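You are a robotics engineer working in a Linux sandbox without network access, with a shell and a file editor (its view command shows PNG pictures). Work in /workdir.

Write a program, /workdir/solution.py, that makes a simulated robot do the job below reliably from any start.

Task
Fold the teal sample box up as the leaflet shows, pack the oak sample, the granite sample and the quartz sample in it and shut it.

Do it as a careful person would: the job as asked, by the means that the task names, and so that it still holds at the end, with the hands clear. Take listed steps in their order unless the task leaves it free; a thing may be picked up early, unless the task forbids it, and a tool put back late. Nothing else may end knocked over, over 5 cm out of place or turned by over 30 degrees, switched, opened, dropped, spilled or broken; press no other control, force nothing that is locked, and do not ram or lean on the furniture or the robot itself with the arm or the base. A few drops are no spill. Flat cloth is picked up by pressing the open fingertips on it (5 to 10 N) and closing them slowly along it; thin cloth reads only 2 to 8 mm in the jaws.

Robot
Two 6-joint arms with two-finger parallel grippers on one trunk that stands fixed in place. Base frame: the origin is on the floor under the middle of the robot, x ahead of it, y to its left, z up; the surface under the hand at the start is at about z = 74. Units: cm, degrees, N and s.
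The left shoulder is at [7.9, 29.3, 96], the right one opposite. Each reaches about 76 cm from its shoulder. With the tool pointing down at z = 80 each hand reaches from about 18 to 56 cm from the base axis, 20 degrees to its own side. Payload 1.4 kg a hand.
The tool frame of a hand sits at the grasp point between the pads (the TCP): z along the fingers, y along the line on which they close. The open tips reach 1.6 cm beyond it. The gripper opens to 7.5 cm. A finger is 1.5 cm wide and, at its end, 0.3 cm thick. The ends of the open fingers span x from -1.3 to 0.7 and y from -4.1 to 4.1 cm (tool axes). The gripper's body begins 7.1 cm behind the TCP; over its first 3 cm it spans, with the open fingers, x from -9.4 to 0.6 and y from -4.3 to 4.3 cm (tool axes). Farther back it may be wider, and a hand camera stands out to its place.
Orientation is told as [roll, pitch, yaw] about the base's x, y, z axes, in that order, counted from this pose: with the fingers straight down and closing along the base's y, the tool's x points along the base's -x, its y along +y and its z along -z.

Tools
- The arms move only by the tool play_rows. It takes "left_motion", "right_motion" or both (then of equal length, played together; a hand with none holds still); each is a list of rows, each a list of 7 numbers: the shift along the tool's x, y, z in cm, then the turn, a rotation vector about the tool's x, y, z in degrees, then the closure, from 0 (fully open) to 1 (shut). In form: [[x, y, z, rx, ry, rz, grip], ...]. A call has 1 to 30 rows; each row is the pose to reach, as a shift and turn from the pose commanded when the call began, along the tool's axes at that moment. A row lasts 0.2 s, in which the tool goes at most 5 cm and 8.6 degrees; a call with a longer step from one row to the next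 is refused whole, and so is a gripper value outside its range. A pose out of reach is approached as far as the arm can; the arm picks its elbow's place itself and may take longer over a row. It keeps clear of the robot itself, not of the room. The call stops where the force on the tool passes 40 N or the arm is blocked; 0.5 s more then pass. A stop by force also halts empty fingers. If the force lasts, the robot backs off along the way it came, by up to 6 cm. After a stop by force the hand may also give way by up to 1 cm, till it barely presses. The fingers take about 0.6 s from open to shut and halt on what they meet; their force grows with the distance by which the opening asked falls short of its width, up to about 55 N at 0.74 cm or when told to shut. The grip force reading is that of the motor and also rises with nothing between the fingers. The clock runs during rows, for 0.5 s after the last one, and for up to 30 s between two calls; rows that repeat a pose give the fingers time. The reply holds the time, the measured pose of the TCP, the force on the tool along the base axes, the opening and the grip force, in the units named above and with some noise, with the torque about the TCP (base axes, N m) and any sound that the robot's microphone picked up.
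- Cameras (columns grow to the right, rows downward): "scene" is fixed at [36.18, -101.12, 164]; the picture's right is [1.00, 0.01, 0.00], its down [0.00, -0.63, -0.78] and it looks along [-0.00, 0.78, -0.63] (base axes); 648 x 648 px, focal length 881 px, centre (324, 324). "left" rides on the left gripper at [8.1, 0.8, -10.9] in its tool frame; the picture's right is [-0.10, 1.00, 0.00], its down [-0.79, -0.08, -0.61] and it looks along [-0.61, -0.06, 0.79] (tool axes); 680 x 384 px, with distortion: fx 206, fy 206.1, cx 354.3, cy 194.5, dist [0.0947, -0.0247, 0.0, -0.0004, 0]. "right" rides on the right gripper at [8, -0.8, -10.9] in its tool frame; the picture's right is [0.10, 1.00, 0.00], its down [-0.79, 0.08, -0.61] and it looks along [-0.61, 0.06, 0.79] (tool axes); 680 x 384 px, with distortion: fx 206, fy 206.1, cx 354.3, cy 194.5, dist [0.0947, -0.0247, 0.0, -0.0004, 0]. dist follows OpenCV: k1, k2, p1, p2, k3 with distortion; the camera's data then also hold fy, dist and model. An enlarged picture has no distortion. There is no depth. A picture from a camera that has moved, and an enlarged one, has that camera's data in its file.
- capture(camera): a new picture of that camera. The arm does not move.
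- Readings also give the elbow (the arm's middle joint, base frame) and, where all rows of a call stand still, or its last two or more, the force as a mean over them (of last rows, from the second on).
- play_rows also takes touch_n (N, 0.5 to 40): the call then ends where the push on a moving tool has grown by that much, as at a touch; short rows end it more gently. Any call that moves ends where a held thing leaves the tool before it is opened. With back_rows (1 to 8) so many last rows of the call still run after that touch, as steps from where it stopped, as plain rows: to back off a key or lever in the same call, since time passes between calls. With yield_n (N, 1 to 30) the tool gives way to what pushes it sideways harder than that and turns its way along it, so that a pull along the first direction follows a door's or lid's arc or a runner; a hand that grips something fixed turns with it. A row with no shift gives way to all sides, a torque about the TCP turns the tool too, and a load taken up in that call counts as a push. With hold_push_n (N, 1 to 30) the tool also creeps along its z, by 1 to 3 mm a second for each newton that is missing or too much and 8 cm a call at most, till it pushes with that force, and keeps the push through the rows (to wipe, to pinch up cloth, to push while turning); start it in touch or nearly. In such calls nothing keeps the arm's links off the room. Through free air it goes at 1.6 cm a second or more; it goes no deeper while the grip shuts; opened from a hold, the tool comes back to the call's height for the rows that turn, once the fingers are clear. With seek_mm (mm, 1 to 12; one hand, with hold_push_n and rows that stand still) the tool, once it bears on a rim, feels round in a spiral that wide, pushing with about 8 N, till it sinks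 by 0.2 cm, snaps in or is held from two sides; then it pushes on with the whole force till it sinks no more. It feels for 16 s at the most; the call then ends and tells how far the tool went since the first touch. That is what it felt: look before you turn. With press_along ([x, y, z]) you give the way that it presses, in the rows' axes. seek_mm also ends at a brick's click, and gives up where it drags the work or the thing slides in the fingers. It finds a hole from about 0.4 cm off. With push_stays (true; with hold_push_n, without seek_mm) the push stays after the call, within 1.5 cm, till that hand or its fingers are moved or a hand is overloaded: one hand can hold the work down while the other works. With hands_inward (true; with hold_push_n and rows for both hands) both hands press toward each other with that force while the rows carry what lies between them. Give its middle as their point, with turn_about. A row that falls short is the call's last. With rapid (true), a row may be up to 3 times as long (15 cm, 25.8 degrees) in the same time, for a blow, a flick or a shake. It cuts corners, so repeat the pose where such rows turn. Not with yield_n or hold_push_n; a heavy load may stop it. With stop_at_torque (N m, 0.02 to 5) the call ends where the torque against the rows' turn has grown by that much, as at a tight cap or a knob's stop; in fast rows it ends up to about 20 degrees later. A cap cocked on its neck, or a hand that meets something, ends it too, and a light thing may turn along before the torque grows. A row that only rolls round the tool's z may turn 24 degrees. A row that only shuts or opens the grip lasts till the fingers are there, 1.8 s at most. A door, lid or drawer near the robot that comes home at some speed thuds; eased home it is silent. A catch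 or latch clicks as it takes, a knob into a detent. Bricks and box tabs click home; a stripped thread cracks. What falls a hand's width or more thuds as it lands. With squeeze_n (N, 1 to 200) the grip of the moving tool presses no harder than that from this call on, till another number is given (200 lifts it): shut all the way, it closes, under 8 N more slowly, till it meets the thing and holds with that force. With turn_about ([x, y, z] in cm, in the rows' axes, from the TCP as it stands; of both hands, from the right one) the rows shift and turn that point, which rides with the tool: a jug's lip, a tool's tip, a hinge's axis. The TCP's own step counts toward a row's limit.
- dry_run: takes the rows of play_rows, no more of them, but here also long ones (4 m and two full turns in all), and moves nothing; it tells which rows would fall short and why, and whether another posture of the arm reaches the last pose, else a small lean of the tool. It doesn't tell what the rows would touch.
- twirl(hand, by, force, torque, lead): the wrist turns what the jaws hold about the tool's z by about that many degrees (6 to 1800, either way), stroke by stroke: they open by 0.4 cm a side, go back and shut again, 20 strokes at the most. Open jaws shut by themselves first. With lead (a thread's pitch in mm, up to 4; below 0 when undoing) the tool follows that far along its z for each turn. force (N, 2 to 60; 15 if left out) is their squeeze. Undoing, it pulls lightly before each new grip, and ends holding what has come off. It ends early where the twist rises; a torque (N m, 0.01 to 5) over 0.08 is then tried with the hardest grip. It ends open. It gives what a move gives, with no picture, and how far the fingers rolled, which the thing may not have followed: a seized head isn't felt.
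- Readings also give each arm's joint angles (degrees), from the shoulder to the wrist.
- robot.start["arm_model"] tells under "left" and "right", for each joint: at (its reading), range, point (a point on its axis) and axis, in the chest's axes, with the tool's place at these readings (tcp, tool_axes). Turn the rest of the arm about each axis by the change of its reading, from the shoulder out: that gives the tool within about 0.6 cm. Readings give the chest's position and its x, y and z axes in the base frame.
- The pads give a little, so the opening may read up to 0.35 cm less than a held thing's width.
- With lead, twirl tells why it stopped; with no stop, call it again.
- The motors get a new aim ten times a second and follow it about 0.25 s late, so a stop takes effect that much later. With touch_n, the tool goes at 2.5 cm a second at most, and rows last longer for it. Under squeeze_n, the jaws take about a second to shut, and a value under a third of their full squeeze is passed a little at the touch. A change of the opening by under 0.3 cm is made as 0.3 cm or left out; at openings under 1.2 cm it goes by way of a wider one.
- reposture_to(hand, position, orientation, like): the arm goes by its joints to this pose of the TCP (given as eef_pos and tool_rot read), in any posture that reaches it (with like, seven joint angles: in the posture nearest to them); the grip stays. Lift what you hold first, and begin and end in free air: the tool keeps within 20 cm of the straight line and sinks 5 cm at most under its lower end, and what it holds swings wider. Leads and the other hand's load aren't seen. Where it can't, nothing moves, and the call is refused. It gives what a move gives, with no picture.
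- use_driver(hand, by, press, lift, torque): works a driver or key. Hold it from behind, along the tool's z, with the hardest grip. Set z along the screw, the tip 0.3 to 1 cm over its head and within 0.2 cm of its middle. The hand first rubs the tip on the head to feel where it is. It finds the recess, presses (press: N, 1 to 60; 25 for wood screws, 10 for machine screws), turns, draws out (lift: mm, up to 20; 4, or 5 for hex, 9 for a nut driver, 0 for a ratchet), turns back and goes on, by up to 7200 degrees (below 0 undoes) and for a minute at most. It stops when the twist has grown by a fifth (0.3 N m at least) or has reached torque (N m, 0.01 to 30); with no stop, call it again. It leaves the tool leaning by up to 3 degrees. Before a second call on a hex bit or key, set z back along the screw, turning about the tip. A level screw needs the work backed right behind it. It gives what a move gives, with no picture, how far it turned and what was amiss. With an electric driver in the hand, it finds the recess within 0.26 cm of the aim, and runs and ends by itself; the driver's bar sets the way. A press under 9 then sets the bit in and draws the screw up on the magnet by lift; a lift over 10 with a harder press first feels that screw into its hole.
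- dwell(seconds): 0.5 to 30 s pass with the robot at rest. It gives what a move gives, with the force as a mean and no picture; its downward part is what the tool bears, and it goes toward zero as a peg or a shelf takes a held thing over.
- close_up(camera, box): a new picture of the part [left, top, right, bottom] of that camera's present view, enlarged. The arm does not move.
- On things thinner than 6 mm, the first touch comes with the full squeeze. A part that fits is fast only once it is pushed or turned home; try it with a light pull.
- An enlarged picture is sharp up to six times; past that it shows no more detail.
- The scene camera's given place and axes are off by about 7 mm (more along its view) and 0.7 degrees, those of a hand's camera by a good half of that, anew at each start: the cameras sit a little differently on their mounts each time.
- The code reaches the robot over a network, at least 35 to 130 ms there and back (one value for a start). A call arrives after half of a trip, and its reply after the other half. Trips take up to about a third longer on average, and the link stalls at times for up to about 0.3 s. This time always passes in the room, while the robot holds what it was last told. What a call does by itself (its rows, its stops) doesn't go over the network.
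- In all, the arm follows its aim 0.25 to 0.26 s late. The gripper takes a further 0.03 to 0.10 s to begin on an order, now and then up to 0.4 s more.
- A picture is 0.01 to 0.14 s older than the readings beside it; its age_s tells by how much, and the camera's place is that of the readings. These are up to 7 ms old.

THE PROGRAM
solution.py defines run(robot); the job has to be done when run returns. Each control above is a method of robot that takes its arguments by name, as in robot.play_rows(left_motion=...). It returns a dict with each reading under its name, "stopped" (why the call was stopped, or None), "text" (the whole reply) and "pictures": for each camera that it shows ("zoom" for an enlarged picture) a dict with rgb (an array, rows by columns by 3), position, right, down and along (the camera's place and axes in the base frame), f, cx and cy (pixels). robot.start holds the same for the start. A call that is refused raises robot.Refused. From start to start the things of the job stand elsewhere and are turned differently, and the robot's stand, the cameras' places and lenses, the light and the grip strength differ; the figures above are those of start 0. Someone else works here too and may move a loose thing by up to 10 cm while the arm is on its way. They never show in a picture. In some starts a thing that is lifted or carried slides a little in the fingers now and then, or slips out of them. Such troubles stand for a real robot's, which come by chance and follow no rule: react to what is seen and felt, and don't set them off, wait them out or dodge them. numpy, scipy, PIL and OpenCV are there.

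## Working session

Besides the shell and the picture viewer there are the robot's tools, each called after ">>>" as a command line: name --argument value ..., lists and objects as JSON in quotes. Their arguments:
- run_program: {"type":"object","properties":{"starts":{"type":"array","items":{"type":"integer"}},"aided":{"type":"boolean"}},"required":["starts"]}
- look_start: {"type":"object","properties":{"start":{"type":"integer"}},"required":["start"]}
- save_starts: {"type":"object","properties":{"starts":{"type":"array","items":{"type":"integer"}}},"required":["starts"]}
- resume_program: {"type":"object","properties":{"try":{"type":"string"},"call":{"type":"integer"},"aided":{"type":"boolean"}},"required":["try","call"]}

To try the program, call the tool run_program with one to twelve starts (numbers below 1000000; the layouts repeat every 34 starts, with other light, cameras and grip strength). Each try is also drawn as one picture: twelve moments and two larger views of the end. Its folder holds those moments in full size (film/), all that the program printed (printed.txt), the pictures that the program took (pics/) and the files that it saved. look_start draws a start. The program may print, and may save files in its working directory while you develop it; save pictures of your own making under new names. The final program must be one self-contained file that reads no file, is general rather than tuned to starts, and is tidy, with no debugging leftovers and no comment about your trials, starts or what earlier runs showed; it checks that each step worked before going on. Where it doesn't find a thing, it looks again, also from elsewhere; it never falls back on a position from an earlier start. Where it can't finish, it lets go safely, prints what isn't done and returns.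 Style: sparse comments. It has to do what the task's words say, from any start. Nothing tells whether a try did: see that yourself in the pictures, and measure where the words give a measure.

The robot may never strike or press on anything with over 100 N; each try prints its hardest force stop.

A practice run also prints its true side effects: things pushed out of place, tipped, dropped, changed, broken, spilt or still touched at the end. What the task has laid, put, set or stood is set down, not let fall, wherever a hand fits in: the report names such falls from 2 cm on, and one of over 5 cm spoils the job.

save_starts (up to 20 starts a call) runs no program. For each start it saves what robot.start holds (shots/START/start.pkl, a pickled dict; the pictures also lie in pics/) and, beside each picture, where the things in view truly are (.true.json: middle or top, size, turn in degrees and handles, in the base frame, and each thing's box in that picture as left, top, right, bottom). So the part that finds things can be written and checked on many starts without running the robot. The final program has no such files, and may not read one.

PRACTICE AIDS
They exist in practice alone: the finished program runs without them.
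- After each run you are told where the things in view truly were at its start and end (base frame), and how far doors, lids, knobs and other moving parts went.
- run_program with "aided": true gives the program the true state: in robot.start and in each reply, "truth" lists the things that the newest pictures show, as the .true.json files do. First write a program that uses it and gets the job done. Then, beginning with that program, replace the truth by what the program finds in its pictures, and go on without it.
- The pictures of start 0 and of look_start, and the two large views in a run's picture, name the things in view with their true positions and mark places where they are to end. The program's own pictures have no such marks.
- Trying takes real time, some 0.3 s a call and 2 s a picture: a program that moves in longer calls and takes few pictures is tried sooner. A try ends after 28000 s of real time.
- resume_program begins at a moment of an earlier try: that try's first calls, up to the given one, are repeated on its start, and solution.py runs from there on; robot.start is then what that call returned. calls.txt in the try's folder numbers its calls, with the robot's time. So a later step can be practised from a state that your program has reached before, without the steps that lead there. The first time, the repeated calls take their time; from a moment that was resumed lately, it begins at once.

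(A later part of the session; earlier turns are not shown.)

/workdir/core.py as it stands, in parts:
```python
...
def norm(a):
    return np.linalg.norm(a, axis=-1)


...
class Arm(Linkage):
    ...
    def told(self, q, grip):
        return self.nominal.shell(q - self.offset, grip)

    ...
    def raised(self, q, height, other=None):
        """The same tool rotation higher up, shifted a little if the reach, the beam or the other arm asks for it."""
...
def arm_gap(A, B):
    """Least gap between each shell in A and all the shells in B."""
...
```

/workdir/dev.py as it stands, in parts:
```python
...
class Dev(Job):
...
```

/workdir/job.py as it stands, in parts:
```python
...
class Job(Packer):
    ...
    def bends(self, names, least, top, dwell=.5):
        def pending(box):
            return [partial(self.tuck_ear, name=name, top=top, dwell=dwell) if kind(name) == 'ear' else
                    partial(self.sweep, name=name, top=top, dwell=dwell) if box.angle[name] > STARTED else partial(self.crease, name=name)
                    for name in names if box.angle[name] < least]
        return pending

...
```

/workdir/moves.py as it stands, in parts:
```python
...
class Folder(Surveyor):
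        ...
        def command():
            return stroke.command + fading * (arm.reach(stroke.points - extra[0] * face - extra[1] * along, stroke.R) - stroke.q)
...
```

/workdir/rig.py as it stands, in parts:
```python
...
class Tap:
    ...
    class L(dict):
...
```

```bash
cd /workdir; cat survey.py dev.py; cat tools/lg.sh; cat box.py
```

```text
from arms import *

# ---- Knowing where things are

COARSE, FINE = (4, 4, 3, 2, 1.2, .7, .4, .3, .3), (1.5, 1, .6, .4, .3, .3)
ANYWHERE = grid(np.arange(17, 79, 2), np.arange(-66, 63, 2), np.arange(0, 180, 30))


def sample_gap(pose, points):
    """Least distance over the table from a sample to the points."""
    d = np.abs((points * [1, 1, 0] - pose * [1, 1, 0]) @ turn(Z, pose[2]))[..., :2] - SAMPLE[:2]
    return norm(np.maximum(d, 0)).min(-1)


class Surveyor(Body):
    def __init__(self, robot):
        super().__init__(robot)
        self.box, self.loose, self.packed = Box([40, 0, 0]), {}, {}
        self.stirred, self.likely, self.lost, self.squared, self.laid, self.lever = [], [], [], set(), set(), {}
        self.doubted = self.pressed = False

    def slabs(self, box=None, touched=(), spared=()):
        """What the arms must keep off; for a box in another place, samples in its way count as gone."""
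        box = box or self.box
        leaning = turn(Z, self.leaflet[2]) @ turn(Y, LEAFLET_LEAN)
        found = [(np.r_[self.leaflet[:2], TABLE] + leaning[:, 2] * LEAFLET[2], leaning, LEAFLET + [1.4, 1.4, 0], ALL)]
        for name, pose in self.loose.items():
            if name not in spared and (np.array_equal(box.pose, self.box.pose) or sample_gap(pose, placed(self.outline, box.pose)) > 3):
                found.append((np.r_[pose[:2], TABLE + 1], turn(Z, pose[2]), SAMPLE + [1, 1, 1], ALL))
        return found + box.slabs(touched, spared)

    def leaflet_gap(self, points):
        depth, across, up = np.moveaxis((points - np.r_[self.leaflet[:2], TABLE]) @ turn(Z, self.leaflet[2]), -1, 0)
        return np.maximum(up * np.tan(np.radians(LEAFLET_LEAN)) - depth, np.abs(across) - LEAFLET[1]).min(-1)

    def way(self, arm, q, grip):
        return route(arm, arm.q, q, self.slabs(), grip, arm.other.occupied, 14)

    def go(self, arm, q, grip=None, **options):
        grip, other = arm.grip if grip is None else grip, arm.other
        if other.at(other.parked) and other.crowded(np.array([arm.q, q])):
            self.play({other: [other.aside]}, rest=0)
        gap, way = self.way(arm, q, grip)
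        arm.tried.append(q)
        if gap < .5: self.log('route gap %.1f' % gap)  #dev
        if not self.play({arm: way}, grip, **options):
            raise Trouble('the way was blocked')

    def park(self):
        failures = dict.fromkeys(self.arms, 0)
        while sum(failures.values()) < 7:
            goals = {arm: arm.aside if arm.crowded(arm.other.q) else arm.parked for arm in self.arms}
            away = [arm for arm in self.arms if not arm.at(goals[arm])]
            if not away:
                self.play({arm: [arm.q] for arm in self.arms}, 0, rest=1)
                for arm in self.arms:
                    self.anchor(arm)
                return
            arm = max(away, key=lambda arm: min(self.way(arm, goals[arm], arm.grip)[0], 1) - 3 * failures[arm])
            try:
                self.go(arm, goals[arm], rest=0)
            except Trouble:
                failures[arm] += 1
                self.release(arm, 2)
        raise Trouble('the arms cannot be drawn back')

    def overview(self, aside=0):
        """Steep pictures of the whole table."""
        views = []
        for x, z, pitch in ((29, 96.5, 5), (43, 101, -12), (51, 104, -27)):
            self.play({arm: [arm.reach(np.array([x, (32 + aside) * arm.side, z]), turn(Y, pitch) @ DOWN)] for arm in self.arms}, 0, rest=3)
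            views += [self.picture(arm, (left, 0, left + 320, 181)) for arm in self.arms for left in (40, 350)]
        self.play({arm: [arm.parked] for arm in self.arms})
        return views

    def tour(self, arm, count):
        """Pictures of the flat blank from postures as unlike as can be."""
        middle = self.box.point('floor', 0, 6)
        R = leaning([15, 32], 30)[:, None]
        tips = grid((28, 35, 42), middle[1] + np.arange(-12, 13, 8), (TABLE + 7, TABLE + 14))
        lens = tips + apply(R, arm.mount[0] - TIP)
        ray = apply(R, [-.35, 0, 1])
        aimed = (norm(lens + ray * ((TABLE - lens[..., 2]) / ray[..., 2])[..., None] - middle) < 13) & (ray[..., 2] < -.6)
        q = arm.reach(tips, R + 0 * lens[..., None])[aimed]
        q = q[arm.slack(q) > 10]
        B = arm.shell(q, 0)
        free = (trunk_gap(B) > 3) & (arm_gap(B, arm.other.shell(arm.other.q, 0)) > 4) & (room_gap(arm.balls(q, 0), self.slabs()) > 3)
        q, chosen, views = q[free], [arm.parked], []
        for _ in range(count):
            chosen.append(q[np.argmax(norm((q[:, None] - chosen) / [40, 40, 40, 30, 25, 90]).min(1))])
        for pose in sorted(chosen[1:], key=lambda pose: pose[5]):
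            self.go(arm, pose, 0, rest=3)
            views.append(self.picture(arm, (140, 10, 570, 253)))
        self.park()
        return views

    def study(self):
        """Finds the blank and, from pictures of it, how the arms truly stand; then all the rest."""
        for aside, count in ((0, 7), (8, 9), (-8, 11)):
            chart = self.overview(aside)
            for arm in self.arms:
                arm.table_colour = table_colour([view for view in chart if view.arm is arm])
            self.leaflet = find_leaflet(chart)[1]
            views = chart + [self.picture(None, (0, 0, *self.scene.rgb.shape[1::-1]))]
            spots = grid(np.arange(22, 62, 3), np.arange(-36, 37, 3), np.arange(-90, 90, 12))
            guesses = [find_box(chart, self.box, spots + [0, 0, yaw]) for yaw in (0, 180)]
            if self.calibrate(views, max(guesses, key=lambda guess: self.calibrate(views, guess))) < .4:
                continue
            tours = {arm: self.tour(arm, count) for arm in self.arms}
            fingertips = {arm: find_fingertips(tours[arm]) for arm in self.arms}
            self.box, shares = fit(self.box, sum(tours.values(), views), COARSE, {}, 2, fingertips)
            self.log('study %.2f' % shares['all'], self.box.pose, *[arm.errors for arm in self.arms])  #dev
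            if shares['all'] > .5 and all(np.abs(arm.errors / ARM_SPREAD).max() < 5 for arm in self.arms):
                self.scene.slip, self.scene.spread = views[-1].slip, np.repeat([.2, .1], 3)
                self.scene.place()
                self.leaflet, self.edge, self.places = find_leaflet(chart)[1], find_table_edge(chart), find_places(chart)
                return self.find_samples(SAMPLES, chart)
        raise Trouble('the flat box was not found')

    def calibrate(self, views, guess):
        for arm in self.arms:
            arm.errors = np.zeros(15)
        for view in views:
            view.slip = np.zeros(6)
        self.box, shares = fit(guess, views, COARSE, {}, 4, dict.fromkeys(self.arms, ()))
        return shares['all']

    def find_samples(self, names, views=None):
        poses = ANYWHERE[(self.leaflet_gap(placed(rectangle(5, 2.3, 1), ANYWHERE)) > -1) & (ANYWHERE[:, 0] > self.edge + 2)]
        for aside in (0, 8, -8, 16):
            views = views or self.overview(aside)
            found = {name: find_sample(views, name, poses) for name in names}
            self.log('samples', found, 'leaflet', self.leaflet, 'edge', self.edge)  #dev
            self.loose.update({name: pose for name, (score, pose) in found.items() if score > .9})
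            names, views = [name for name in names if found[name][0] <= .9], None
            if not names:
                return
        raise Trouble(f'the {names[0]} sample was not found')

    @property
    def outline(self):
        """Points all over the box, were it at the origin."""
        return spread_over(self.box.moved([0, 0, 0]))

    def survey(self):
        """Measures the box anew, the folds just worked on over their whole range."""
        self.park()
        views, box = [], self.box
        for aside in (None, 0, 8):
            if aside is not None:
                views = self.overview(aside)
                box = find_box(views, box, self.box.pose + grid(np.arange(-18, 19, 3), np.arange(-18, 19, 3), np.arange(-60, 61, 10)))
            around = np.r_[box.corners(), box.corners() * [1, 1, 0] + (TABLE + 5) * Z]
            views += [view for arm in self.arms for view in self.look(arm, around, 2)] + self.look(None, around)
            box = scanned = fit(box, views, COARSE, {}, 3)[0]
            for states in self.stirred:
                scanned = scan(scanned, views, states, 2 if len(states[0]) > 1 else .7)
            guesses = {box, scanned, *map(scanned.folded, self.likely)}
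            fits = [fit(guess, views, FINE, {name: 6 for name in HINGES if abs(guess.angle[name]) > .5}) for guess in guesses]
            box, shares = max(fits, key=lambda f: f[1]['score'])
            self.seen(box, shares)  #dev
            if shares['all'] > .4:
                self.box, self.stirred, self.likely = box, [], []
                return
        raise Trouble('the box was lost from view')

    def confirm(self, arm):
        """A last look before touching the box, in case it was moved."""
        around = self.box.corners()
        seen, shares = fit(self.box, self.look(arm, around) + self.look(None, around), FINE, {})
        self.log('confirm %.2f' % shares['all'], seen.pose - self.box.pose)  #dev
        self.doubted = not self.doubted and (shares['all'] < .3 or norm((seen.pose - self.box.pose) / [1, 1, 4]) > .7)
        if self.doubted:
            raise Trouble('the box is not where it was')
"""dev: Job with logging, truth comparison and checkpoints"""
from rig import *
from job import *
import traceback,os
SHORT=lambda n:''.join(w[0] for w in n.split())
class Dev(Job):
    slow=0
    def __init__(s,robot,resume=None,n=None):
        s.f=open('log.txt','w');s.saved=False
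        if resume:
            m,start,state,truth=pickle.load(open(resume,'rb'))
            if start is None:start,state['scene']=pickle.load(open(os.path.dirname(resume)+'/start.pkl','rb'))
            tap=Tap(robot);tap.start=start;tap.n=n or m;tap.truth={**truth,**tap.truth}
            s.squared=set();s.laid=set();s.likely=[];s.lever={};s.clicked=s.pressed=False;s.__dict__.update(state);s.robot=tap;s.reply=robot.start
            for a in s.arms:a.tried=[]
        else:super().__init__(Tap(robot))
        s.robot.out=s.log;s.story=[]
    def log(s,*a):
        t=' '.join(('%.1f'%x if isinstance(x,(float,np.floating)) else str(x)) for x in a);t=t.replace('np.float64','').replace('array','')
        print(s.robot.n,t,file=s.f,flush=True)
        if t.startswith('trouble'):s.story.append('['+t[9:]+']')
    def picture(s,arm,window):
        v=super().picture(arm,window);s.robot.shots.append((s.robot.n,arm and arm.name,arm and arm.width,arm and (arm.order.copy(),arm.force.copy())));pickle.dump(s.robot.shots,open('shots.pkl','wb'));return v
    def tell(s,arm,tag,*more):
        s.log('   ',tag,arm.name[0],'tip',arm.tip(),'rpy',to_rpy(arm.forward(arm.now)[1]).round(0),'F',arm.force,'w %.2f'%arm.width,*more)
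    def truly(s,keys=None):
        if 'teal sample box' not in s.robot.truth:return ''
        t=s.robot.true_box();return 'TRUE %s '%t.pose+' '.join('%s %.0f'%(SHORT(k),t.angle[k]) for k in keys or HINGES if abs(t.angle[k])>2)
    def seen(s,box,shares):
        s.log('  seen %.2f'%shares['all'],box.pose,' '.join('%s %.0f(%.1f)'%(SHORT(k),v,shares[k]) for k,v in box.angle.items() if abs(v)>3),s.truly())
    def peek(s,name='front wall',half=13):
        H=s.box.crease(name)[0];s.look(None,H+grid((-half,half),(-half,half),(0,5)));s.log('      ',s.truly())
    def carry_out(s,move):
        L=move.gi_frame.f_locals;op=move.__name__;name=L.get('name') or '';n=s.robot.n;s.log('>',op,name)
        super().carry_out(move);s.save('c%d'%s.robot.n)
        s.story.append('(%.0f,%.0f,%.0f)'%tuple(s.box.pose) if op=='slide' else '%s-%s%s'%(op[:2],SHORT(name),'=%.0f'%s.box.angle[name] if name in HINGES else ''))
    def save(s,tag):
        if not s.saved:pickle.dump(({**s.robot.start},s.scene),open('start.pkl','wb'));s.saved=True
        pickle.dump((s.robot.n,None,{k:v for k,v in s.__dict__.items() if k not in('robot','f','reply','views','story','scene','saved')},s.robot.truth),open(tag+'.pkl','wb'))
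    def mark(s,tag):
        s.save(tag);s.log('CHECKPOINT',tag);s.story.append('<%s@%d>'%(tag,s.robot.n))
    def guard(s,f):
        try:f()
        except Trouble as t:s.story.append('FAILED: %s'%t)
        except Exception:traceback.print_exc()
        print(' '.join(s.story))
def pick(robot,cands):
    """the checkpoint, of 'run/cN' strings, whose clock fits robot.start"""
    def clock(c):
        run,n=c.split('/c');return float([l for l in open(f'/workdir/runs/{run}/calls.txt') if l.split()[0]==n][0].split()[1])
    c=min(cands,key=lambda c:abs(clock(c)-robot.start['clock']));print(c,clock(c),robot.start['clock'])
    return f'/workdir/runs/{c}.pkl'
#!/bin/bash
# compact log: lg.sh run [from-call] [to-call] [width]
awk -v n=${2:-0} -v m=${3:-99999} '$1>=n && $1<=m' /workdir/runs/$1*/log.txt | sed -E 's/ +/ /g; s/\[ /[/g; s/ \]/]/g; s/\([01]\.[0-9]\)//g; s/the commanded pose is now the measured one//g; s/\] stopped in.*/]/; s/seen .* TRUE/seen TRUE/; s/out of reach, approached as far as the arm can//' | grep -v "CHECKPOINT\|confirm\| > " | cut -c1-${4:-200}
from core import *

# ---- The box: u runs to its right, v toward its lid

CARD = 0.3
# name: parent, middle of the crease and outward heading on the flat blank, length, half the extent along the crease
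PANELS = {
    'floor': (None, (0, -8.15), 90, 16.3, 9.65),
    'left side': ('floor', (-9.65, 0), 180, 4.95, 7.81),
    'right side': ('floor', (9.65, 0), 0, 4.95, 7.81),
    'left front ear': ('left side', (-12.2, -7.81), -90, 6.05, 2.22),
    'right front ear': ('right side', (12.2, -7.81), -90, 6.05, 2.22),
    'left back ear': ('left side', (-12.2, 7.81), 90, 5.65, 2.22),
    'right back ear': ('right side', (12.2, 7.81), 90, 5.65, 2.22),
    'front wall': ('floor', (0, -8.15), -90, 4.92, 9.8),
    'wall top': ('front wall', (0, -13.07), -90, .68, 9.4),
    'inner wall': ('wall top', (0, -13.75), -90, 4.8, 9.3),
    'back wall': ('floor', (0, 8.15), 90, 4.91, 9.65),
    'lid': ('back wall', (0, 13.06), 90, 15.29, 9.21),
    'left wing': ('lid', (-9.21, 21), 180, 4.05, 6.5),
    'right wing': ('lid', (9.21, 21), 0, 4.05, 6.5),
    'flap': ('lid', (0, 28.35), 90, 4.05, 8.4),
}
HINGES = list(PANELS)[1:]
# Convex pieces of the blank's right half
PIECES = [
    ('floor', [(9.65, -8.15), (9.65, 8.15)]),
    ('front wall', [(9.8, -13.07), (9.8, -8.15)]),
    ('wall top', [(9.42, -13.75), (9.42, -13.07)]),
    ('inner wall', [(9.15, -18.55), (9.42, -13.75)]),
    ('back wall', [(9.68, 8.15), (9.68, 13.06)]),
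    ('lid', [(9.21, 13.06), (9.21, 28.35)]),
    ('flap', [(8.68, 28.35), (7.5, 32.4)]),
    ('inner wall', [(3.85, -18.87), (6.85, -18.87), (7.15, -18.55), (3.55, -18.55)]),
    ('right side', [(9.65, -7.81), (14.6, -7.81), (14.6, 7.81), (9.65, 7.81)]),
    ('right front ear', [(10, -13.87), (13.5, -13.87), (14.43, -11.8), (14.43, -7.81), (10, -7.81)]),
    ('right back ear', [(10, 7.81), (14.43, 7.81), (14.43, 11.4), (13.5, 13.45), (10, 13.45)]),
    ('right wing', [(9.21, 13.62), (10.6, 14.2), (11.8, 15.45), (12.7, 16.9), (13.27, 18.1), (13.27, 26.1), (9.21, 27.75)]),
    ('slot', [(3.55, -7.68), (7.15, -7.68), (7.15, -7.32), (3.55, -7.32)]),
]


def lineage(name):
    return [] if name == 'floor' else [name] + lineage(PANELS[name][0])


class Piece:
    """A prism of card, with points along its cut edges."""

    def __init__(self, name, corners):
        self.teal = name != 'slot'
        self.name, half = name if self.teal else 'floor', CARD / 2 + .01 * (not self.teal)
        a = self.corners = np.c_[corners, np.zeros(len(corners))]
        b = np.roll(a, -1, 0)
        along = (b - a) / norm(b - a)[:, None]
        self.sides, self.middles = np.cross(along, Z), (a + b) / 2
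        self.normals, self.offsets = np.vstack([Z, -Z, self.sides]), np.r_[half, half, dot(self.sides, a)]
        counts = np.ceil(norm(b - a) / .6).astype(int)
        rim = np.concatenate([p + np.outer(np.arange(.5, n) / n, q - p) for p, q, n in zip(a, b, counts)])
        self.rim, self.along = np.r_[rim + half * Z, rim - half * Z], np.tile(np.repeat(along, counts, 0), (2, 1))

    def join(self, pieces):
        def covered(points):
            return self.teal & np.any([(points @ p.normals.T < p.offsets).all(-1) for p in pieces if p.teal], 0)
        cut = ~covered(self.rim * [1, 1, 0] + .05 * np.cross(self.along, Z))
        self.rim, self.along = self.rim[cut], self.along[cut]
        self.colours = np.r_[self.teal, self.teal, covered(self.middles + .05 * self.sides)]


def cut_blank():
    pieces = []
    for name, corners in PIECES:
        twin = [(-u, v) for u, v in corners[::-1]]
        if len(corners) == 2:
            pieces.append(Piece(name, corners + twin))
        else:
            pieces += [Piece(name, corners), Piece(name.replace('right', 'left'), twin)]
    for piece in pieces:
        piece.join(pieces)
    return pieces


BLANK = cut_blank()


class Box:
    def __init__(self, pose, angle=()):
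        self.pose, self.angle = np.array(pose, float), {**dict.fromkeys(HINGES, 0.), **dict(angle)}
        self.frames = {'floor': (turn(Z, self.pose[2]), np.array([*self.pose[:2], TABLE + CARD / 2]))}

    def folded(self, angle):
        return Box(self.pose, {**self.angle, **angle})

    def moved(self, pose):
        return Box(pose, self.angle)

    def frame(self, name):
        """Rotation and shift that carry a panel from the flat blank to the room."""
        if name not in self.frames:
            parent, middle, out = PANELS[name][:3]
            (R, t), fold, middle = self.frame(parent), turn(heading(out - 90), self.angle[name]), np.array([*middle, 0])
            self.frames[name] = R @ fold, t + apply(R, middle - fold @ middle)
        return self.frames[name]

    def point(self, name, u, v, w=0):
        R, t = self.frame(name)
        return t + apply(R, np.stack(np.broadcast_arrays(u, v, w), -1))

    def crease(self, name):
        """Middle of a panel's crease, its axis, and the parent's outward direction and inner normal."""
        parent, middle, out = PANELS[name][:3]
        R, t = self.frame(parent)
        return t + R @ [*middle, 0], R @ heading(out - 90), R @ heading(out), R[:, 2]

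    def corners(self, names=PANELS):
        return np.concatenate([self.point(p.name, *p.corners.T) for p in BLANK if p.name in names])

    def slabs(self, touched=(), spared=()):
        """The panels that stand up, each with the balls of the arm that must keep off it."""
        found = []
        for name, (_, middle, out, length, half) in PANELS.items():
            R, t = self.frame(name)
            centre = t + apply(R, [*middle, 0] + heading(out) * length / 2)
            axes, size = R @ turn(Z, out), np.array([length / 2, half, CARD / 2])
            if name not in spared and np.max(centre[..., 2] + np.abs(axes[..., 2, :]) @ size) > TABLE + .6:
                found.append((centre, axes, size, BULK if name in touched else ALL))
        return found
```

```bash
cd /workdir; ls runs | tail -12; ls runs/094_start133 | head -30; grep -n "blocked\|body" runs/094_start133/log.txt | cut -c1-260 | head -20
```

```text
090_start120
090_start132
090_start133
091_start2
092_start3
093_start4
094_start102
094_start112
094_start118
094_start119
094_start132
094_start133
c105.pkl
c134.pkl
c156.pkl
c173.pkl
c195.pkl
c217.pkl
c234.pkl
c256.pkl
c278.pkl
c300.pkl
c317.pkl
c346.pkl
c373.pkl
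c399.pkl
c423.pkl
c466.pkl
c490.pkl
c514.pkl
c540.pkl
c564.pkl
c587.pkl
c610.pkl
c627.pkl
c649.pkl
c680.pkl
c702.pkl
c724.pkl
c741.pkl
c77.pkl
c791.pkl
39:142   !! ["left hand out of reach, approached as far as the arm can: row 11 (row 11: the arm would meet the robot's body; short by 0.5 cm and 2.0 degrees)"] None [-0.4, -0.3, 0.3] [0.9, 0.1, 17.7]
40:142 trouble: the way was blocked
53:181   !! ["right hand out of reach, approached as far as the arm can: row 15 (row 15: the arm would meet the robot's body; short by 1.3 cm and 0.0 degrees)"] None [0.3, -0.1, 16.9] [-0.2, 0.1, 0.3]
54:181 trouble: the way was blocked
60:203   !! ["left hand out of reach, approached as far as the arm can: row 13 (row 13: the arm would meet the robot's body; short by 0.4 cm and 1.0 degrees)"] None [0.0, -1.0, 0.8] [0.9, 0.7, 18.2]
61:203 trouble: the way was blocked
74:242   !! ["right hand out of reach, approached as far as the arm can: row 15 (row 15: the arm would meet the robot's body; short by 0.4 cm and 0.0 degrees)"] None [-0.1, 0.1, 17.5] [0.2, 0.2, 1.3]
75:242 trouble: the way was blocked
81:264   !! ["right hand out of reach, approached as far as the arm can: row 15 (row 15: the arm would meet the robot's body; short by 1.5 cm and 0.0 degrees)"] None [-0.6, -0.8, 18.4] [-0.2, 0.4, 0.4]
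82:264 trouble: the way was blocked
88:286   !! ["right hand out of reach, approached as far as the arm can: row 15 (row 15: the arm would meet the robot's body; short by 1.1 cm and 0.0 degrees)"] None [0.3, 0.0, 17.3] [1.0, -0.2, -0.2]
89:286 trouble: the way was blocked
198:572   !! ["right hand out of reach, approached as far as the arm can: row 22 (row 22: the arm would meet the robot's body; short by 0.3 cm and 0.0 degrees)"] None [0.5, 0.4, 17.4] [-0.6, -1.4, -0.4]
199:572 trouble: the way was blocked
205:595   !! ["right hand out of reach, approached as far as the arm can: row 20 (row 20: the arm would meet the robot's body; short by 2.1 cm and 0.0 degrees)"] None [-0.1, 0.1, 15.6] [-1.1, -1.4, 0.7]
206:595 trouble: the way was blocked
240:688   !! ["left hand out of reach, approached as far as the arm can: row 11 (row 11: the arm would meet the robot's body; short by 0.7 cm and 3.0 degrees)"] None [0.0, -0.5, 0.7] [0.8, 0.1, 19.1]
241:688 trouble: the way was blocked
247:710   !! ["left hand out of reach, approached as far as the arm can: row 11 (row 11: the arm would meet the robot's body; short by 0.5 cm and 2.0 degrees)"] None [0.5, 0.5, 0.7] [1.5, 1.3, 18.3]
248:710 trouble: the way was blocked
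```

```bash
cd /workdir; cat rig.py; sed -n 30,44p runs/094_start133/log.txt | cut -c1-250; sed -n '134,146p' runs/094_start133/calls.txt | cut -c1-300; ls runs/094_start133 | grep -v "^c[0-9]"; cat mock.py
```

```text
"""dev harness: counts calls, keeps truth, checkpoints"""
import pickle,json,time,numpy as np
from arms import *
from kin import to_rpy
np.set_printoptions(precision=1,suppress=True,linewidth=220)
LONG={'left wing':'left lid wing','right wing':'right lid wing','flap':'lid flap'}
class Tap:
    out=print
    def __init__(s,robot,start=None):
        s.mock=type(robot).__name__=='Mock';s.r=robot;s.start=dict(robot.start);s.n=0;s.shots=[];s.truth={};s.Refused=getattr(robot,'Refused',Exception);s.upd(robot.start)
        if start is not None:s.resumed=robot.start;s.start=pickle.load(open(f'/workdir/shots/{start}/start.pkl','rb'))
    def upd(s,r):
        for t in r.get('truth',[]) or []: s.truth[t['name'].replace('teal sample box ','')]=t
    def __getattr__(s,f):
        def call(**kw):
            s.n+=1;r=getattr(s.r,f)(**kw);s.upd(r)
            if f not in('close_up','capture'):
                x=[l[:170] for l in r['text'].split('\n') if l.strip() and not l.startswith(('clock','left_','right_','chest','left joints','right joints','truth','stops so','hardest press'))]
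                if x: s.out('  !!',x,r['stopped'],r['left_wrist_force'],r['right_wrist_force'])
            return r
        return call
    def true_box(s):
        t=s.truth['teal sample box'];return Box([*t['centre'][:2],t['yaw']],{k:s.truth.get(LONG.get(k,k),{}).get('now',0) for k in HINGES})
def overlay(box,v):
    im=v.rgb.copy();im[v.hidden>0]=im[v.hidden>0]//2+np.uint8([60,0,60]);P,N,g,o,w,due=edges(box,v,.3)
    for p,ok,d in zip(v.pixels(P)[0],w*(abs(o)<.15),due):
        if d>.05:cv2.circle(im,(int(round(p[0]*4)),int(round(p[1]*4))),4,(255,255,0) if ok>.3*d else (255,0,0),-1,cv2.LINE_AA,2)
    return im
def sheet(ims,path,cols=3,w=540):
    ims=[cv2.resize(i,None,fx=min(w/i.shape[1],w*.57/i.shape[0]),fy=min(w/i.shape[1],w*.57/i.shape[0]),interpolation=cv2.INTER_AREA) for i in ims];h=int(w*.57)+1
    S=np.zeros((h*-(-len(ims)//cols),w*cols,3),np.uint8)
    for k,i in enumerate(ims):S[k//cols*h:,k%cols*w:][:i.shape[0],:i.shape[1]]=i
    cv2.imwrite(path,S[...,::-1])
def load_views(run,arms,who=None):
    """{call: View} of a run folder"""
    import glob
    files=sorted(glob.glob(f'{run}/pics/*_zoom.json'),key=lambda f:int(f.split('/')[-1].split('_')[0]));A={a.name:a for a in arms}
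    shots=who or pickle.load(open(f'{run}/shots.pkl','rb'))
    class L(dict):
        def __missing__(s,n):
            i=[x[0] for x in shots].index(n);j=json.load(open(files[i-len(shots)]));j['rgb']=cv2.imread(files[i-len(shots)][:-4]+'png')[...,::-1].copy()
            v=s[n]=View(j,A.get(shots[i][1]));v.width=shots[i][2];return v
    V=L();V.shots=shots;return V
120     gate r tip [42.6 -5.2 76.5] rpy [ 22.   8. -19.] F [ 6.7 -1.2  3.9] w 0.00 135.0 [-0.3 -0.7]
121     gate r tip [43.  -5.3 75.6] rpy [ 23.   5. -19.] F [ 7.8 -1.5  8.2] w 0.00 150.0 [-0.  -1.8]
122     gate r tip [42.3 -5.5 74.8] rpy [ 21.   5. -19.] F [ 6.7  0.2 23.8] w 0.00 160.0 [-0.6 -1.6]
122     swept r tip [42.3 -5.5 74.8] rpy [ 21.   5. -19.] F [ 6.7  0.2 23.8] w 0.00 [41.1 -4.6 75.9] [ 6.  -1.1 27.8]
134   seen 0.75 [ 36.3   2.4 -10.6] ls 25(0.2) rs 92(1.0) rfe -32(0.8) rbe -20(0.7) TRUE [ 36.7   2.2 -11. ] ls 24 rs 91 rfe -31 rbe -34
134 raising the sides [('sweep', 'left side')] [0.5]
134 > sweep left side
137 confirm 0.71 [0.2 0.  0.1]
141     hold r tip [42.   1.1 73.9] rpy [ -7. -13. 151.] F [ 0.5  0.4 18. ] w 0.00 [42.2  1.3 74.3]
142   !! ["left hand out of reach, approached as far as the arm can: row 11 (row 11: the arm would meet the robot's body; short by 0.5 cm and 2.0 degrees)"] None [-0.4, -0.3, 0.3] [0.9, 0.1, 17.7]
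142 trouble: the way was blocked
156   seen 0.75 [ 36.3   2.4 -10.6] ls 25(0.2) rs 92(1.0) rfe -32(0.9) rbe -22(0.4) TRUE [ 36.7   2.2 -11. ] ls 24 rs 91 rfe -31 rbe -34
156 raising the sides [('sweep', 'left side')] [0.5]
156 station 1.5 1.2 [39.   0.  14.5] 6
156 bring [39.   0.  14.5] right side []
134 212.2 s close_up
135 220.2 s play_rows
136 220.3 s close_up
137 220.5 s close_up
138 221.8 s play_rows
139 223.2 s play_rows
140 224.6 s play_rows
141 226.6 s play_rows
142 229.8 s play_rows
143 230.6 s play_rows
144 231.8 s play_rows
145 233.0 s play_rows
146 234.2 s play_rows
calls.txt
ears.pkl
film
film.png
folded.pkl
log.txt
pics
printed.txt
shots.pkl
sides.pkl
solution.py
start.pkl
study.pkl
wall.pkl
"""dev: kinematic mock of the whole job.  python mock.py layouts..."""
from rig import *
from job import *
import sys
def where():
    import inspect;return '<'.join(f.function+':%d'%f.lineno for f in inspect.stack(0)[3:7] if f.function not in('must','play','call'))
class Mock:
    def __init__(s,n):
        s.start=pickle.load(open(f'/workdir/shots/{n}/start.pkl','rb'));s.r=dict(s.start);s.r['text']='';s.r['stopped']=None;s.calls=0;s.arm={h:Arm(h,s.start) for h in('left','right')};s.bad=[];s.pinch=False
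    def play_rows(s,**kw):
        s.calls+=1;B={}
        for h,a in s.arm.items():
            m=kw.get(h+'_motion')
            if m:
                p=np.array(s.r[h+'_eef_pos']);R=Rotation.from_euler('xyz',s.r[h+'_tool_rot'],degrees=True).as_matrix()@DOWN;m=np.array(m)
                P,Q=p+m[:,:3]@R.T,R@turn(m[:,3:6]);q=a.inverse(P,Q);g=trunk_gap(a.shell(q,m[-1,6])).min()
                B[h]=a.shell(q,m[-1,6])
                if a.slack(q).min()<-5 or g<.15:s.bad.append('%s slack %.0f trunk %.1f %s'%(h,a.slack(q).min(),g,where()))
                s.r[h+'_eef_pos']=list(P[-1]);s.r[h+'_tool_rot']=list(to_rpy(Q[-1]));s.r[h+'_gripper_width']=7.5*(1-m[-1,6]) or (.9 if s.pinch else 6.9)
            else:a.read(s.r);B[h]=a.shell(a.reading,1-min(a.width%6.9,7.5)/7.5 if a.width<7 else 0)[None]
        l,r=np.broadcast_arrays(B['left'],B['right']);g=min(arm_gap(x,y) for x,y in zip(l,r))
        if g<.2:s.bad.append('arms %.1f %s'%(g,where()))
        return dict(s.r)
    def __getattr__(s,n):return lambda **k:dict(s.r)
class MockJob(Job):
    verbose=0;slow=0
    def log(s,*a):
        if s.verbose:print('  %4.0f'%(time.time()-s.t),*a)
        if a[0].startswith(('route','trouble')):s.story.append(a[0]+' '+' '.join(map(str,a[1:])))
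    def tell(s,*a):pass
    def peek(s,*a):pass
    def mark(s,*a):pass
    def confirm(s,arm):pass
    def bear(s,*a):pass
    def push_over(s,st,n,a):s.must({st.arm:st.command[1:]})
    def check_place(s,a,n):pass
    def check_grip(s,a):pass
    def glance(s,a,n,g):return g
    def find_samples(s,n):pass
    def take_hold(s,arm,above,q,grip,squeeze=0):s.go(arm,above,grip);s.must({arm:[q]},1)
    def survey(s):s.park();s.stirred=[]
    def carry_out(s,move):
        L=move.gi_frame.f_locals;op=move.__name__;name=L.get('name');top=L.get('top');
        s.robot.pinch=op=='roll';super().carry_out(move);b=s.box
        if op=='crease':b.angle[name]=21
        if op in('sweep','tuck_ear'):
            b.angle[name]=.635*(top-16)+2
            if kind(name)=='side':b.angle.update({e:-35 for e in hanging_on(name)[1:]})
        if op=='square':b.angle[name]=91
        if op=='tuck_ear' and 'front' in name:b.angle[PANELS[name][0]]=91
        if op=='roll':s.clicked=s.pressed=True;b.angle.update({'front wall':90,'wall top':90,'inner wall':90})
        if op=='latch':s.clicked=s.pressed=True;b.angle.update({'wall top':90,'inner wall':90})
        if op=='lift_lid':b.angle.update({'back wall':8,'lid':5})
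        if op=='shut':b.angle.update({'back wall':90,'lid':90})
        s.box=Box(b.pose,b.angle)
        s.story.append({'slide':'(%.0f,%.0f,%.0f)'%tuple(b.pose),'carry':'carry-%s'%name}.get(op,op[:2]+'-'+''.join(w[0] for w in (name or'').split())))
        s.story+=['!'+x for x in s.robot.bad];s.robot.bad.clear()
def play(n,verbose=0):
    W=pickle.load(open('/workdir/scratch/worlds.pkl','rb'))[n];j=MockJob(Mock(n));j.t=time.time();j.verbose=verbose;j.story=[]
    j.box=Box(W['box']);j.leaflet=W['leaflet'];j.edge=W['edge'];j.loose=dict(W['samples'])
    p=grid(np.arange(24,62,3),np.arange(-57,64,3),(0,90));j.places=p[p[:,1]<max(46,W['samples']['oak'][1]+2)]
    j.play({a:[a.parked] for a in j.arms})
    try:j.finish();end='ok'
    except Trouble as t:end='FAILED '+str(t)
    print(n,end,'%.0fs'%(time.time()-j.t),' '.join(j.story),flush=True)
if __name__=='__main__':
    for n in sys.argv[1:]:
        if n!='v':play(int(n),'v' in sys.argv)
```

```bash
cd /workdir; cat > scratch/rp.py <<'EOF'
import sys;sys.path.insert(0,'/workdir')
from dev import *
import os
class Fake:
    Refused=Exception
    def __init__(s,start): s.start=start
def load(path):
    os.makedirs('/tmp/w',exist_ok=True);os.chdir('/tmp/w')
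    st=pickle.load(open(os.path.dirname(path)+'/start.pkl','rb'))[0]
    j=Dev(Fake(st),path);return j
NAMES=sum([[k]*len(v) for k,v in SHELL.items()],[])+['finger2']*len(SHELL['finger'])
def tg(B):
    d = np.abs(B - [0, 0, 82.4]) - [15.5, 43.2, 2.8]
    return (norm(np.maximum(d, 0)) + np.minimum(d.max(-1), 0) - SHELL_RADII) - 0.7
EOF
cat > scratch/b1.py <<'EOF'
from rp import *
for run,c,name,row in (('094_start133',134,'left side',11),('094_start133',173,None,15),('094_start133',195,'left side',13)):
    j=load(f'/workdir/runs/{run}/c{c}.pkl')
    moves=j.bends(SIDES,88.5,160,4)(j.box)
    for m in moves:
        g=m(j.box);mg=next(g);L=g.gi_frame.f_locals;st,h=L['stroke'],L['holder'];arm=st.arm
        print(m.keywords['name'],mg,arm.name,'q',st.q[0],'tip',arm.tip(q=st.q[0]))
        h.arm.order=h.command[0]-h.arm.offset;h.arm.reading=h.q[0]-h.arm.offset;h.arm.grip=1
        above=arm.raised(st.q[0],1.5)
        gap,way=j.way(arm,above,1)
        rows=np.array(j.rows(arm,way,1,4.,8.))
        print('gap',gap,len(rows))
        for i,r in enumerate(rows):
            if i<row-4:continue
            out=[]
            for grip in (0,1):
                B=arm.told(r[:6],grip);t=tg(B);out+=[t.min().round(2),NAMES[t.argmin()],B[t.argmin()],arm_gap(B,h.arm.occupied).round(1)]
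            print(i+1,r[:6],*out)
EOF
cd scratch; python b1.py
```

```text
left side 0.5019830914911382 left q [ -36.3   15.7  138.7   20.9    6.4 -116.6] tip [21.7 11.2 74.2]
gap 1.4 12
8 [-25.4   2.7 120.7  53.3   4.4 -82.3] 5.59 finger [22.  16.2 86.3] 8.2 8.6 finger [24.6 14.8 89. ] 9.5
9 [-29.1   2.4 125.6  48.3   5.1 -93.7] 3.61 finger [19.9 15.  87.2] 8.0 6.69 hand [21.7 15.2 90.6] 9.1
10 [ -32.7    2.1  130.4   43.3    5.7 -105.2] 1.6 finger [18.2 13.3 85.9] 8.4 4.58 hand [20.1 13.8 89.2] 9.6
11 [ -36.3    1.8  135.2   38.3    6.4 -116.6] -0.13 finger [16.6 12.  84.8] 9.0 2.55 hand [18.4 12.8 88. ] 10.6
12 [ -36.3   11.3  138.    25.9    6.4 -116.6] -0.77 finger [15.8 12.3 83. ] 8.3 1.49 hand [18.5 12.7 84.1] 9.4
left side 1.2153324312602747 right q [ 50.3  19.5 130.   11.6 -15.  -47.1] tip [23.6 -6.3 74.2]
gap 2.1150511925198714 15
12 [ 42.6   7.5 120.4  36.4 -12.8 -40.3] 4.4 finger [ 20.1 -11.4  88.1] 8.8 6.92 hand [ 22.7 -11.5  89.6] 8.8
13 [ 46.5   7.6 123.5  31.6 -13.9 -43.7] 2.59 finger [ 18.8 -11.   86.9] 8.3 5.11 hand [ 21.3 -10.7  88.4] 8.3
14 [ 50.3   7.8 126.5  26.8 -15.  -47.1] 0.87 finger [ 17.4 -10.6  85.7] 8.3 3.3 hand [ 19.8 -10.1  87.3] 8.3
15 [ 50.3  16.  129.3  15.8 -15.  -47.1] -0.3 finger [16.2 -1.4 85.2] 10.3 2.32 hand [18.4 -2.3 87.2] 10.3
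left side 1.2043421820342117 right q [ 50.3  19.5 130.   11.6 -15.1 -47.2] tip [23.6 -6.4 74.2]
gap 2.1309007497954244 15
10 [ 34.8   7.1 114.2  46.  -10.6 -33.6] 7.79 finger [ 23.8 -12.4  88.8] 8.8 10.49 hand [ 25.3 -13.4  92.1] 8.8
11 [ 38.6   7.3 117.3  41.2 -11.7 -37. ] 6.12 finger [ 22.5 -11.5  87.5] 8.3 8.73 hand [ 24.  -12.4  90.8] 8.9
12 [ 42.5   7.4 120.4  36.4 -12.8 -40.4] 4.41 finger [ 20.2 -11.5  88.1] 8.8 6.93 hand [ 22.7 -11.5  89.6] 8.8
13 [ 46.4   7.6 123.5  31.6 -14.  -43.8] 2.61 finger [ 18.8 -11.   86.9] 8.3 5.12 hand [ 21.3 -10.8  88.4] 8.3
14 [ 50.3   7.7 126.6  26.8 -15.1 -47.2] 0.89 finger [ 17.4 -10.7  85.7] 8.3 3.32 hand [ 19.8 -10.2  87.3] 8.3
15 [ 50.3  15.9 129.4  15.8 -15.1 -47.2] -0.28 finger [16.2 -1.5 85.2] 10.2 2.33 hand [18.4 -2.4 87.2] 10.2
```

```bash
cd /workdir; bash tools/lg.sh 094_start133 790 900 230 | grep -v "gate" | tail -32; grep -n "gate" runs/094_start133/log.txt | tail -6 | cut -c1-200
```

```text
791 seen TRUE [51.2 -15.9 5.] ls 90 rs 92 lfe 90 rfe 90 lbe 94 rbe 94 fw 89 wt 92 iw 87 bw 5 lw 50 rw 96
791 raising the wings [('sweep', 'left wing')] [2.2]
798 hold l tip [46.3 10.9 73.9] rpy [-12. -7. -29.] F [0. -0.4 16.] w 0.00 [46.3 10.7 74.3]
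802 down r tip [35.4 4.2 74.2] rpy [-13. 10. 159.] F [-0.9 -0.2 3.3] w 0.00 [35.4 4.1 74.2]
812 swept r tip [40.9 4.9 74.4] rpy [-13. 10. 159.] F [0.3 2.3 5.6] w 0.00 [42.4 4.7 75.6] [-2.8 -0.3 12.6]
824 seen TRUE [51.2 -15.9 5.] ls 90 rs 92 lfe 90 rfe 90 lbe 94 rbe 94 fw 89 wt 92 iw 87 bw 5 lw 91 rw 96
824 raising the flap [('crease', 'flap')] [2.5]
830 landed l tip [43.5 13.3 74.] rpy [-2. -15. 6.] F [-0.8 -0.1 4.4] w 7.50 [-0.1 0. -0.3]
834 bear l tip [43.1 13.1 73.7] rpy [-2. -15. 6.] F [-0.3 7.3 28.] w 7.50 [-0.5 -0.2 -0.6] [-0.4 -0.2 -0.9] cop -1.9
835 clamp l tip [43.2 12.8 73.8] rpy [-2. -15. 6.] F [-0.8 6.3 27.6] w 6.33 17.2
836 rolled l tip [43.4 11.9 75.4] rpy [36. -12. -3.] F [0.4 10.8 23.7] w 4.89
846 seen TRUE [51.3 -16.3 6.] ls 90 rs 92 lfe 90 rfe 90 lbe 94 rbe 94 fw 89 wt 92 iw 87 bw 4 l 2 lw 91 rw 96 f 26
846 raising the flap [('sweep', 'flap')] [2.3]
853 hold r tip [47.2 -1.5 73.7] rpy [13. -7. -31.] F [1. 0.7 16.4] w 0.00 [47.4 -1.2 74.3]
857 down l tip [47.5 17.7 73.9] rpy [-14. 8. 59.] F [0.1 0.4 0.9] w 0.00 [47.5 17.7 74.2]
861 swept l tip [47.7 11.3 76.2] rpy [-13. 8. 59.] F [-2.6 4.7 2.8] w 0.00 [48.2 10.9 76.6] [-0.5 4.4 4.4]
873 seen TRUE [51.3 -16.3 6.] ls 90 rs 92 lfe 90 rfe 90 lbe 94 rbe 94 fw 89 wt 92 iw 87 bw 4 l 2 lw 91 rw 96 f 61
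889 samples {'oak': ((1.41747180785316), ([36.7, 42.5, 36.2])), 'granite': ((1.5465079772289614), ([27.6, -35.8, 116.1])), 'quartz': ((1.4485442238299622), ([52.8, -28.8, 53.2]))} leaflet [54.3 15.9 -3.3] edge 15.8
889 packing the samples [('fetch', 'oak')] [-3.3]
889 station 0
283:811     gate r tip [40.9  5.  74.7] rpy [-15.  13. 158.] F [-0.4  1.5  6. ] w 0.00 150.0 [-0.6 -1.7]
284:812     gate r tip [40.9  4.9 74.4] rpy [-13.  10. 159.] F [0.3 2.3 5.6] w 0.00 160.0 [-0.7 -1.8]
300:858     gate l tip [47.7 12.8 76.7] rpy [-14.   9.  59.] F [-0.8  4.  -0.6] w 0.00 90.0 [ 0.2 -0.1]
301:859     gate l tip [47.7 12.2 76.7] rpy [-14.   8.  59.] F [-1.3  4.6 -0.5] w 0.00 105.0 [ 0.2 -0.2]
302:860     gate l tip [47.7 11.5 76.5] rpy [-14.   8.  59.] F [-0.7  4.1  2.5] w 0.00 120.0 [ 0.1 -0.2]
303:861     gate l tip [47.7 11.3 76.2] rpy [-13.   8.  59.] F [-2.6  4.7  2.8] w 0.00 128.0 [ 0.1 -0.6]
```

```bash
cd /workdir; grep -n "CHECKPOINT" runs/094_start132/log.txt; cat runs/094_start132/printed.txt | cut -c1-1500
```

```text
3:53 CHECKPOINT study
82:268 CHECKPOINT sides
122:378 CHECKPOINT ears
<study@53> cr-ls=20 sw-ls=95 [a finger slid] cr-rs=-0 [a finger slid] cr-rs=-0 ca-g (39,0,22) cr-rs=21 sw-rs=94 <sides@268> tu-rfe=94 (39,-0,-15) (41,0,-0) (41,-0,-8) tu-lfe=93 <ears@378> cr-iw=21 ro- [the fingers did not get down beside the front wall] ro- (39,2,9) [the fingers did not get down beside the front wall] ro- [the fingers did not get down beside the front wall] ro- [the fingers did not get down beside the front wall] ro- (39,2,17) ro- [the fingers did not get down beside the front wall] ro- ro- ro- (39,-1,10) ro- [the fingers did not get down beside the front wall] ro- [the fingers did not get down beside the front wall] ro- [the fingers did not get down beside the front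 wall] ro- ro- (39,-1,17) ro- ro- ro- ro- ro- FAILED: rolling the front wall
```

```bash
cd /workdir; cat runs/094_start133/printed.txt | cut -c1-1800; grep -n "station\|bring\|aside\|samples" runs/094_start133/log.txt | cut -c1-250
```

```text
<study@53> cr-rs=21 cr-ls=25 sw-rs=92 [the way was blocked] sw-ls=25 (38,0,13) [the way was blocked] sw-ls=25 [the way was blocked] sw-ls=24 (39,-3,21) [the way was blocked] sw-ls=24 [the way was blocked] sw-ls=24 [the way was blocked] sw-ls=24 (40,-0,7) sw-ls=94 <sides@346> tu-lfe=92 tu-rfe=94 <ears@399> cr-iw=21 ro- la- <wall@490> tu-lbe=96 tu-rbe=97 cr-lw=26 [the way was blocked] sw-lw=26 [the way was blocked] sw-lw=28 (34,-8,-10) cr-rw=23 sw-rw=97 [the way was blocked] sw-lw=29 [the way was blocked] sw-lw=29 (35,-8,-17) [the finger slid down to the crease] sw-lw=52 sw-lw=93 cr-f=26 sw-f=63 <folded@873> FAILED: packing the samples: no place was found for it
2:53 samples {'oak': ((1.4613533318324066), ([36.8, 42.2, 37.5])), 'granite': ((1.5377086157797557), ([ 27.6, -35.7, 116.8])), 'quartz': ((1.5794679552780087), ([ 52.8, -28.2,  57.2]))} leaflet [54.3 15.9 -3.3] edge 15.8
43:156 station 1.5 1.2 [39.   0.  14.5] 6
44:156 bring [39.   0.  14.5] right side []
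64:217 station 1.5 1.2 [39. -3. 22.] 6
65:217 bring [39. -3. 22.] right side []
92:300 station 1.5 1.2 [40.5  0.   7. ] 6
93:300 bring [40.5  0.   7. ] right side []
209:610 station 1.8 1.2 [ 33.5  -8.  -10.5] 6
210:610 bring [ 33.5  -8.  -10.5] right side []
251:724 station 1.5 1.9 [ 35.  -8. -18.] 6
252:724 bring [ 35.  -8. -18.] right side []
307:889 samples {'oak': ((1.41747180785316), ([36.7, 42.5, 36.2])), 'granite': ((1.5465079772289614), ([ 27.6, -35.8, 116.1])), 'quartz': ((1.4485442238299622), ([ 52.8, -28.8,  53.2]))} leaflet [54.3 15.9 -3.3] edge 15.8
308:889 packing the samples [('fetch', 'oak')] [-3.3]
309:889 station 0
```

View /workdir/runs/094_start133/film.png

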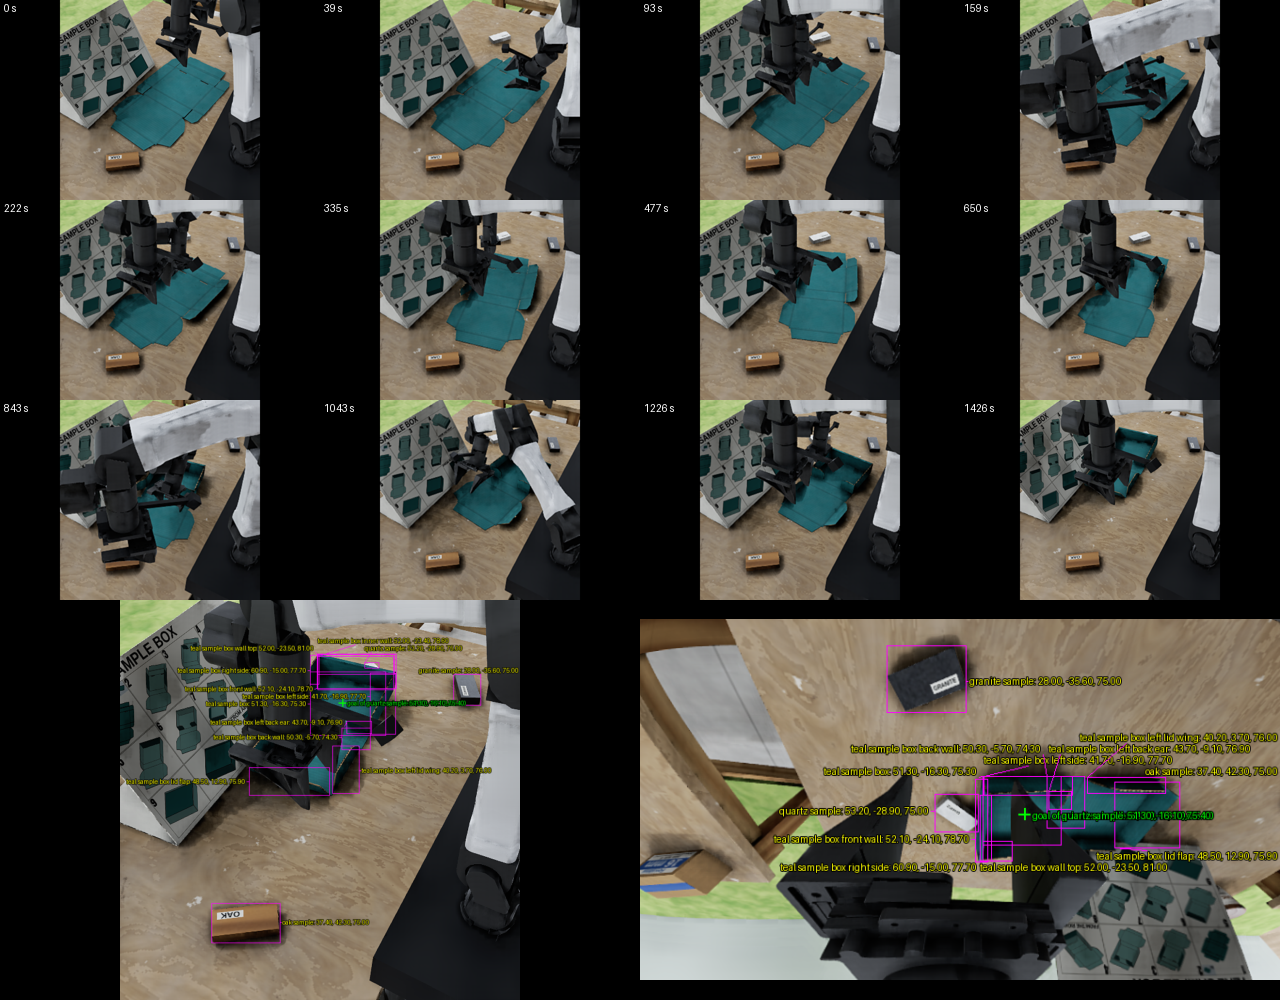

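```bash
cd /workdir; bash tools/lg.sh 094_start133 724 792 200
```

```text
724 seen TRUE [33.5 -8.5 -8.] ls 90 rs 92 lfe 90 rfe 90 lbe 94 rbe 95 fw 89 wt 92 iw 87 lw 27 rw 96
724 raising the wings [('sweep', 'left wing')] [0.5]
724 station 1.5 1.9 [35. -8. -18.] 6
724 bring [35. -8. -18.] right side []
731 grip r tip [42.4 -9.6 76.2] rpy [-3. 0. 83.] F [0.9 0.4 1.6] w 0.27 [42.6 -9.5 76.3]
741 seen TRUE [34.9 -8.2 -17.] ls 90 rs 92 lfe 90 rfe 90 lbe 94 rbe 95 fw 89 wt 92 iw 87 lw 27 rw 96
741 raising the wings [('sweep', 'left wing')] [1.7]
748 hold l tip [43.9 17.1 73.8] rpy [0. 14. 90.] F [0.1 -0.2 18.3] w 0.00 [44.1 16.8 74.3]
752 down r tip [26.6 16.3 74.5] rpy [-19. -15. 83.] F [-0.8 -0.1 4.] w 0.00 [26.6 16.2 74.2]
753 gate r tip [31.5 14.4 76.7] rpy [-20. -14. 82.] F [-5.8 -0.6 0.5] w 0.00 90.0 [-0.4 -0.1]
754 gate r tip [31.7 14.3 76.7] rpy [-19. -15. 82.] F [-6. 2.6 3.5] w 0.00 105.0 [0.1 -0.2]
755 gate r tip [32.1 14.1 76.5] rpy [-19. -14. 82.] F [-7.1 1.1 2.8] w 0.00 120.0 [0.3 -0.4]
756 gate r tip [32. 14.1 75.9] rpy [-17. -14. 82.] F [-6.8 1.4 3.5] w 0.00 135.0 [0.5 -1.3]
757 gate r tip [31.8 14.1 75.2] rpy [-16. -14. 82.] F [-6.3 1.5 3.3] w 0.00 135.0 [0.1 -2.]
757 trouble: the finger slid down to the crease
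770 seen TRUE [51.2 -15.9 5.] ls 90 rs 92 lfe 90 rfe 90 lbe 94 rbe 94 fw 89 wt 92 iw 87 bw 5 lw 50 rw 96
791 seen TRUE [51.2 -15.9 5.] ls 90 rs 92 lfe 90 rfe 90 lbe 94 rbe 94 fw 89 wt 92 iw 87 bw 5 lw 50 rw 96
791 raising the wings [('sweep', 'left wing')] [2.2]
```

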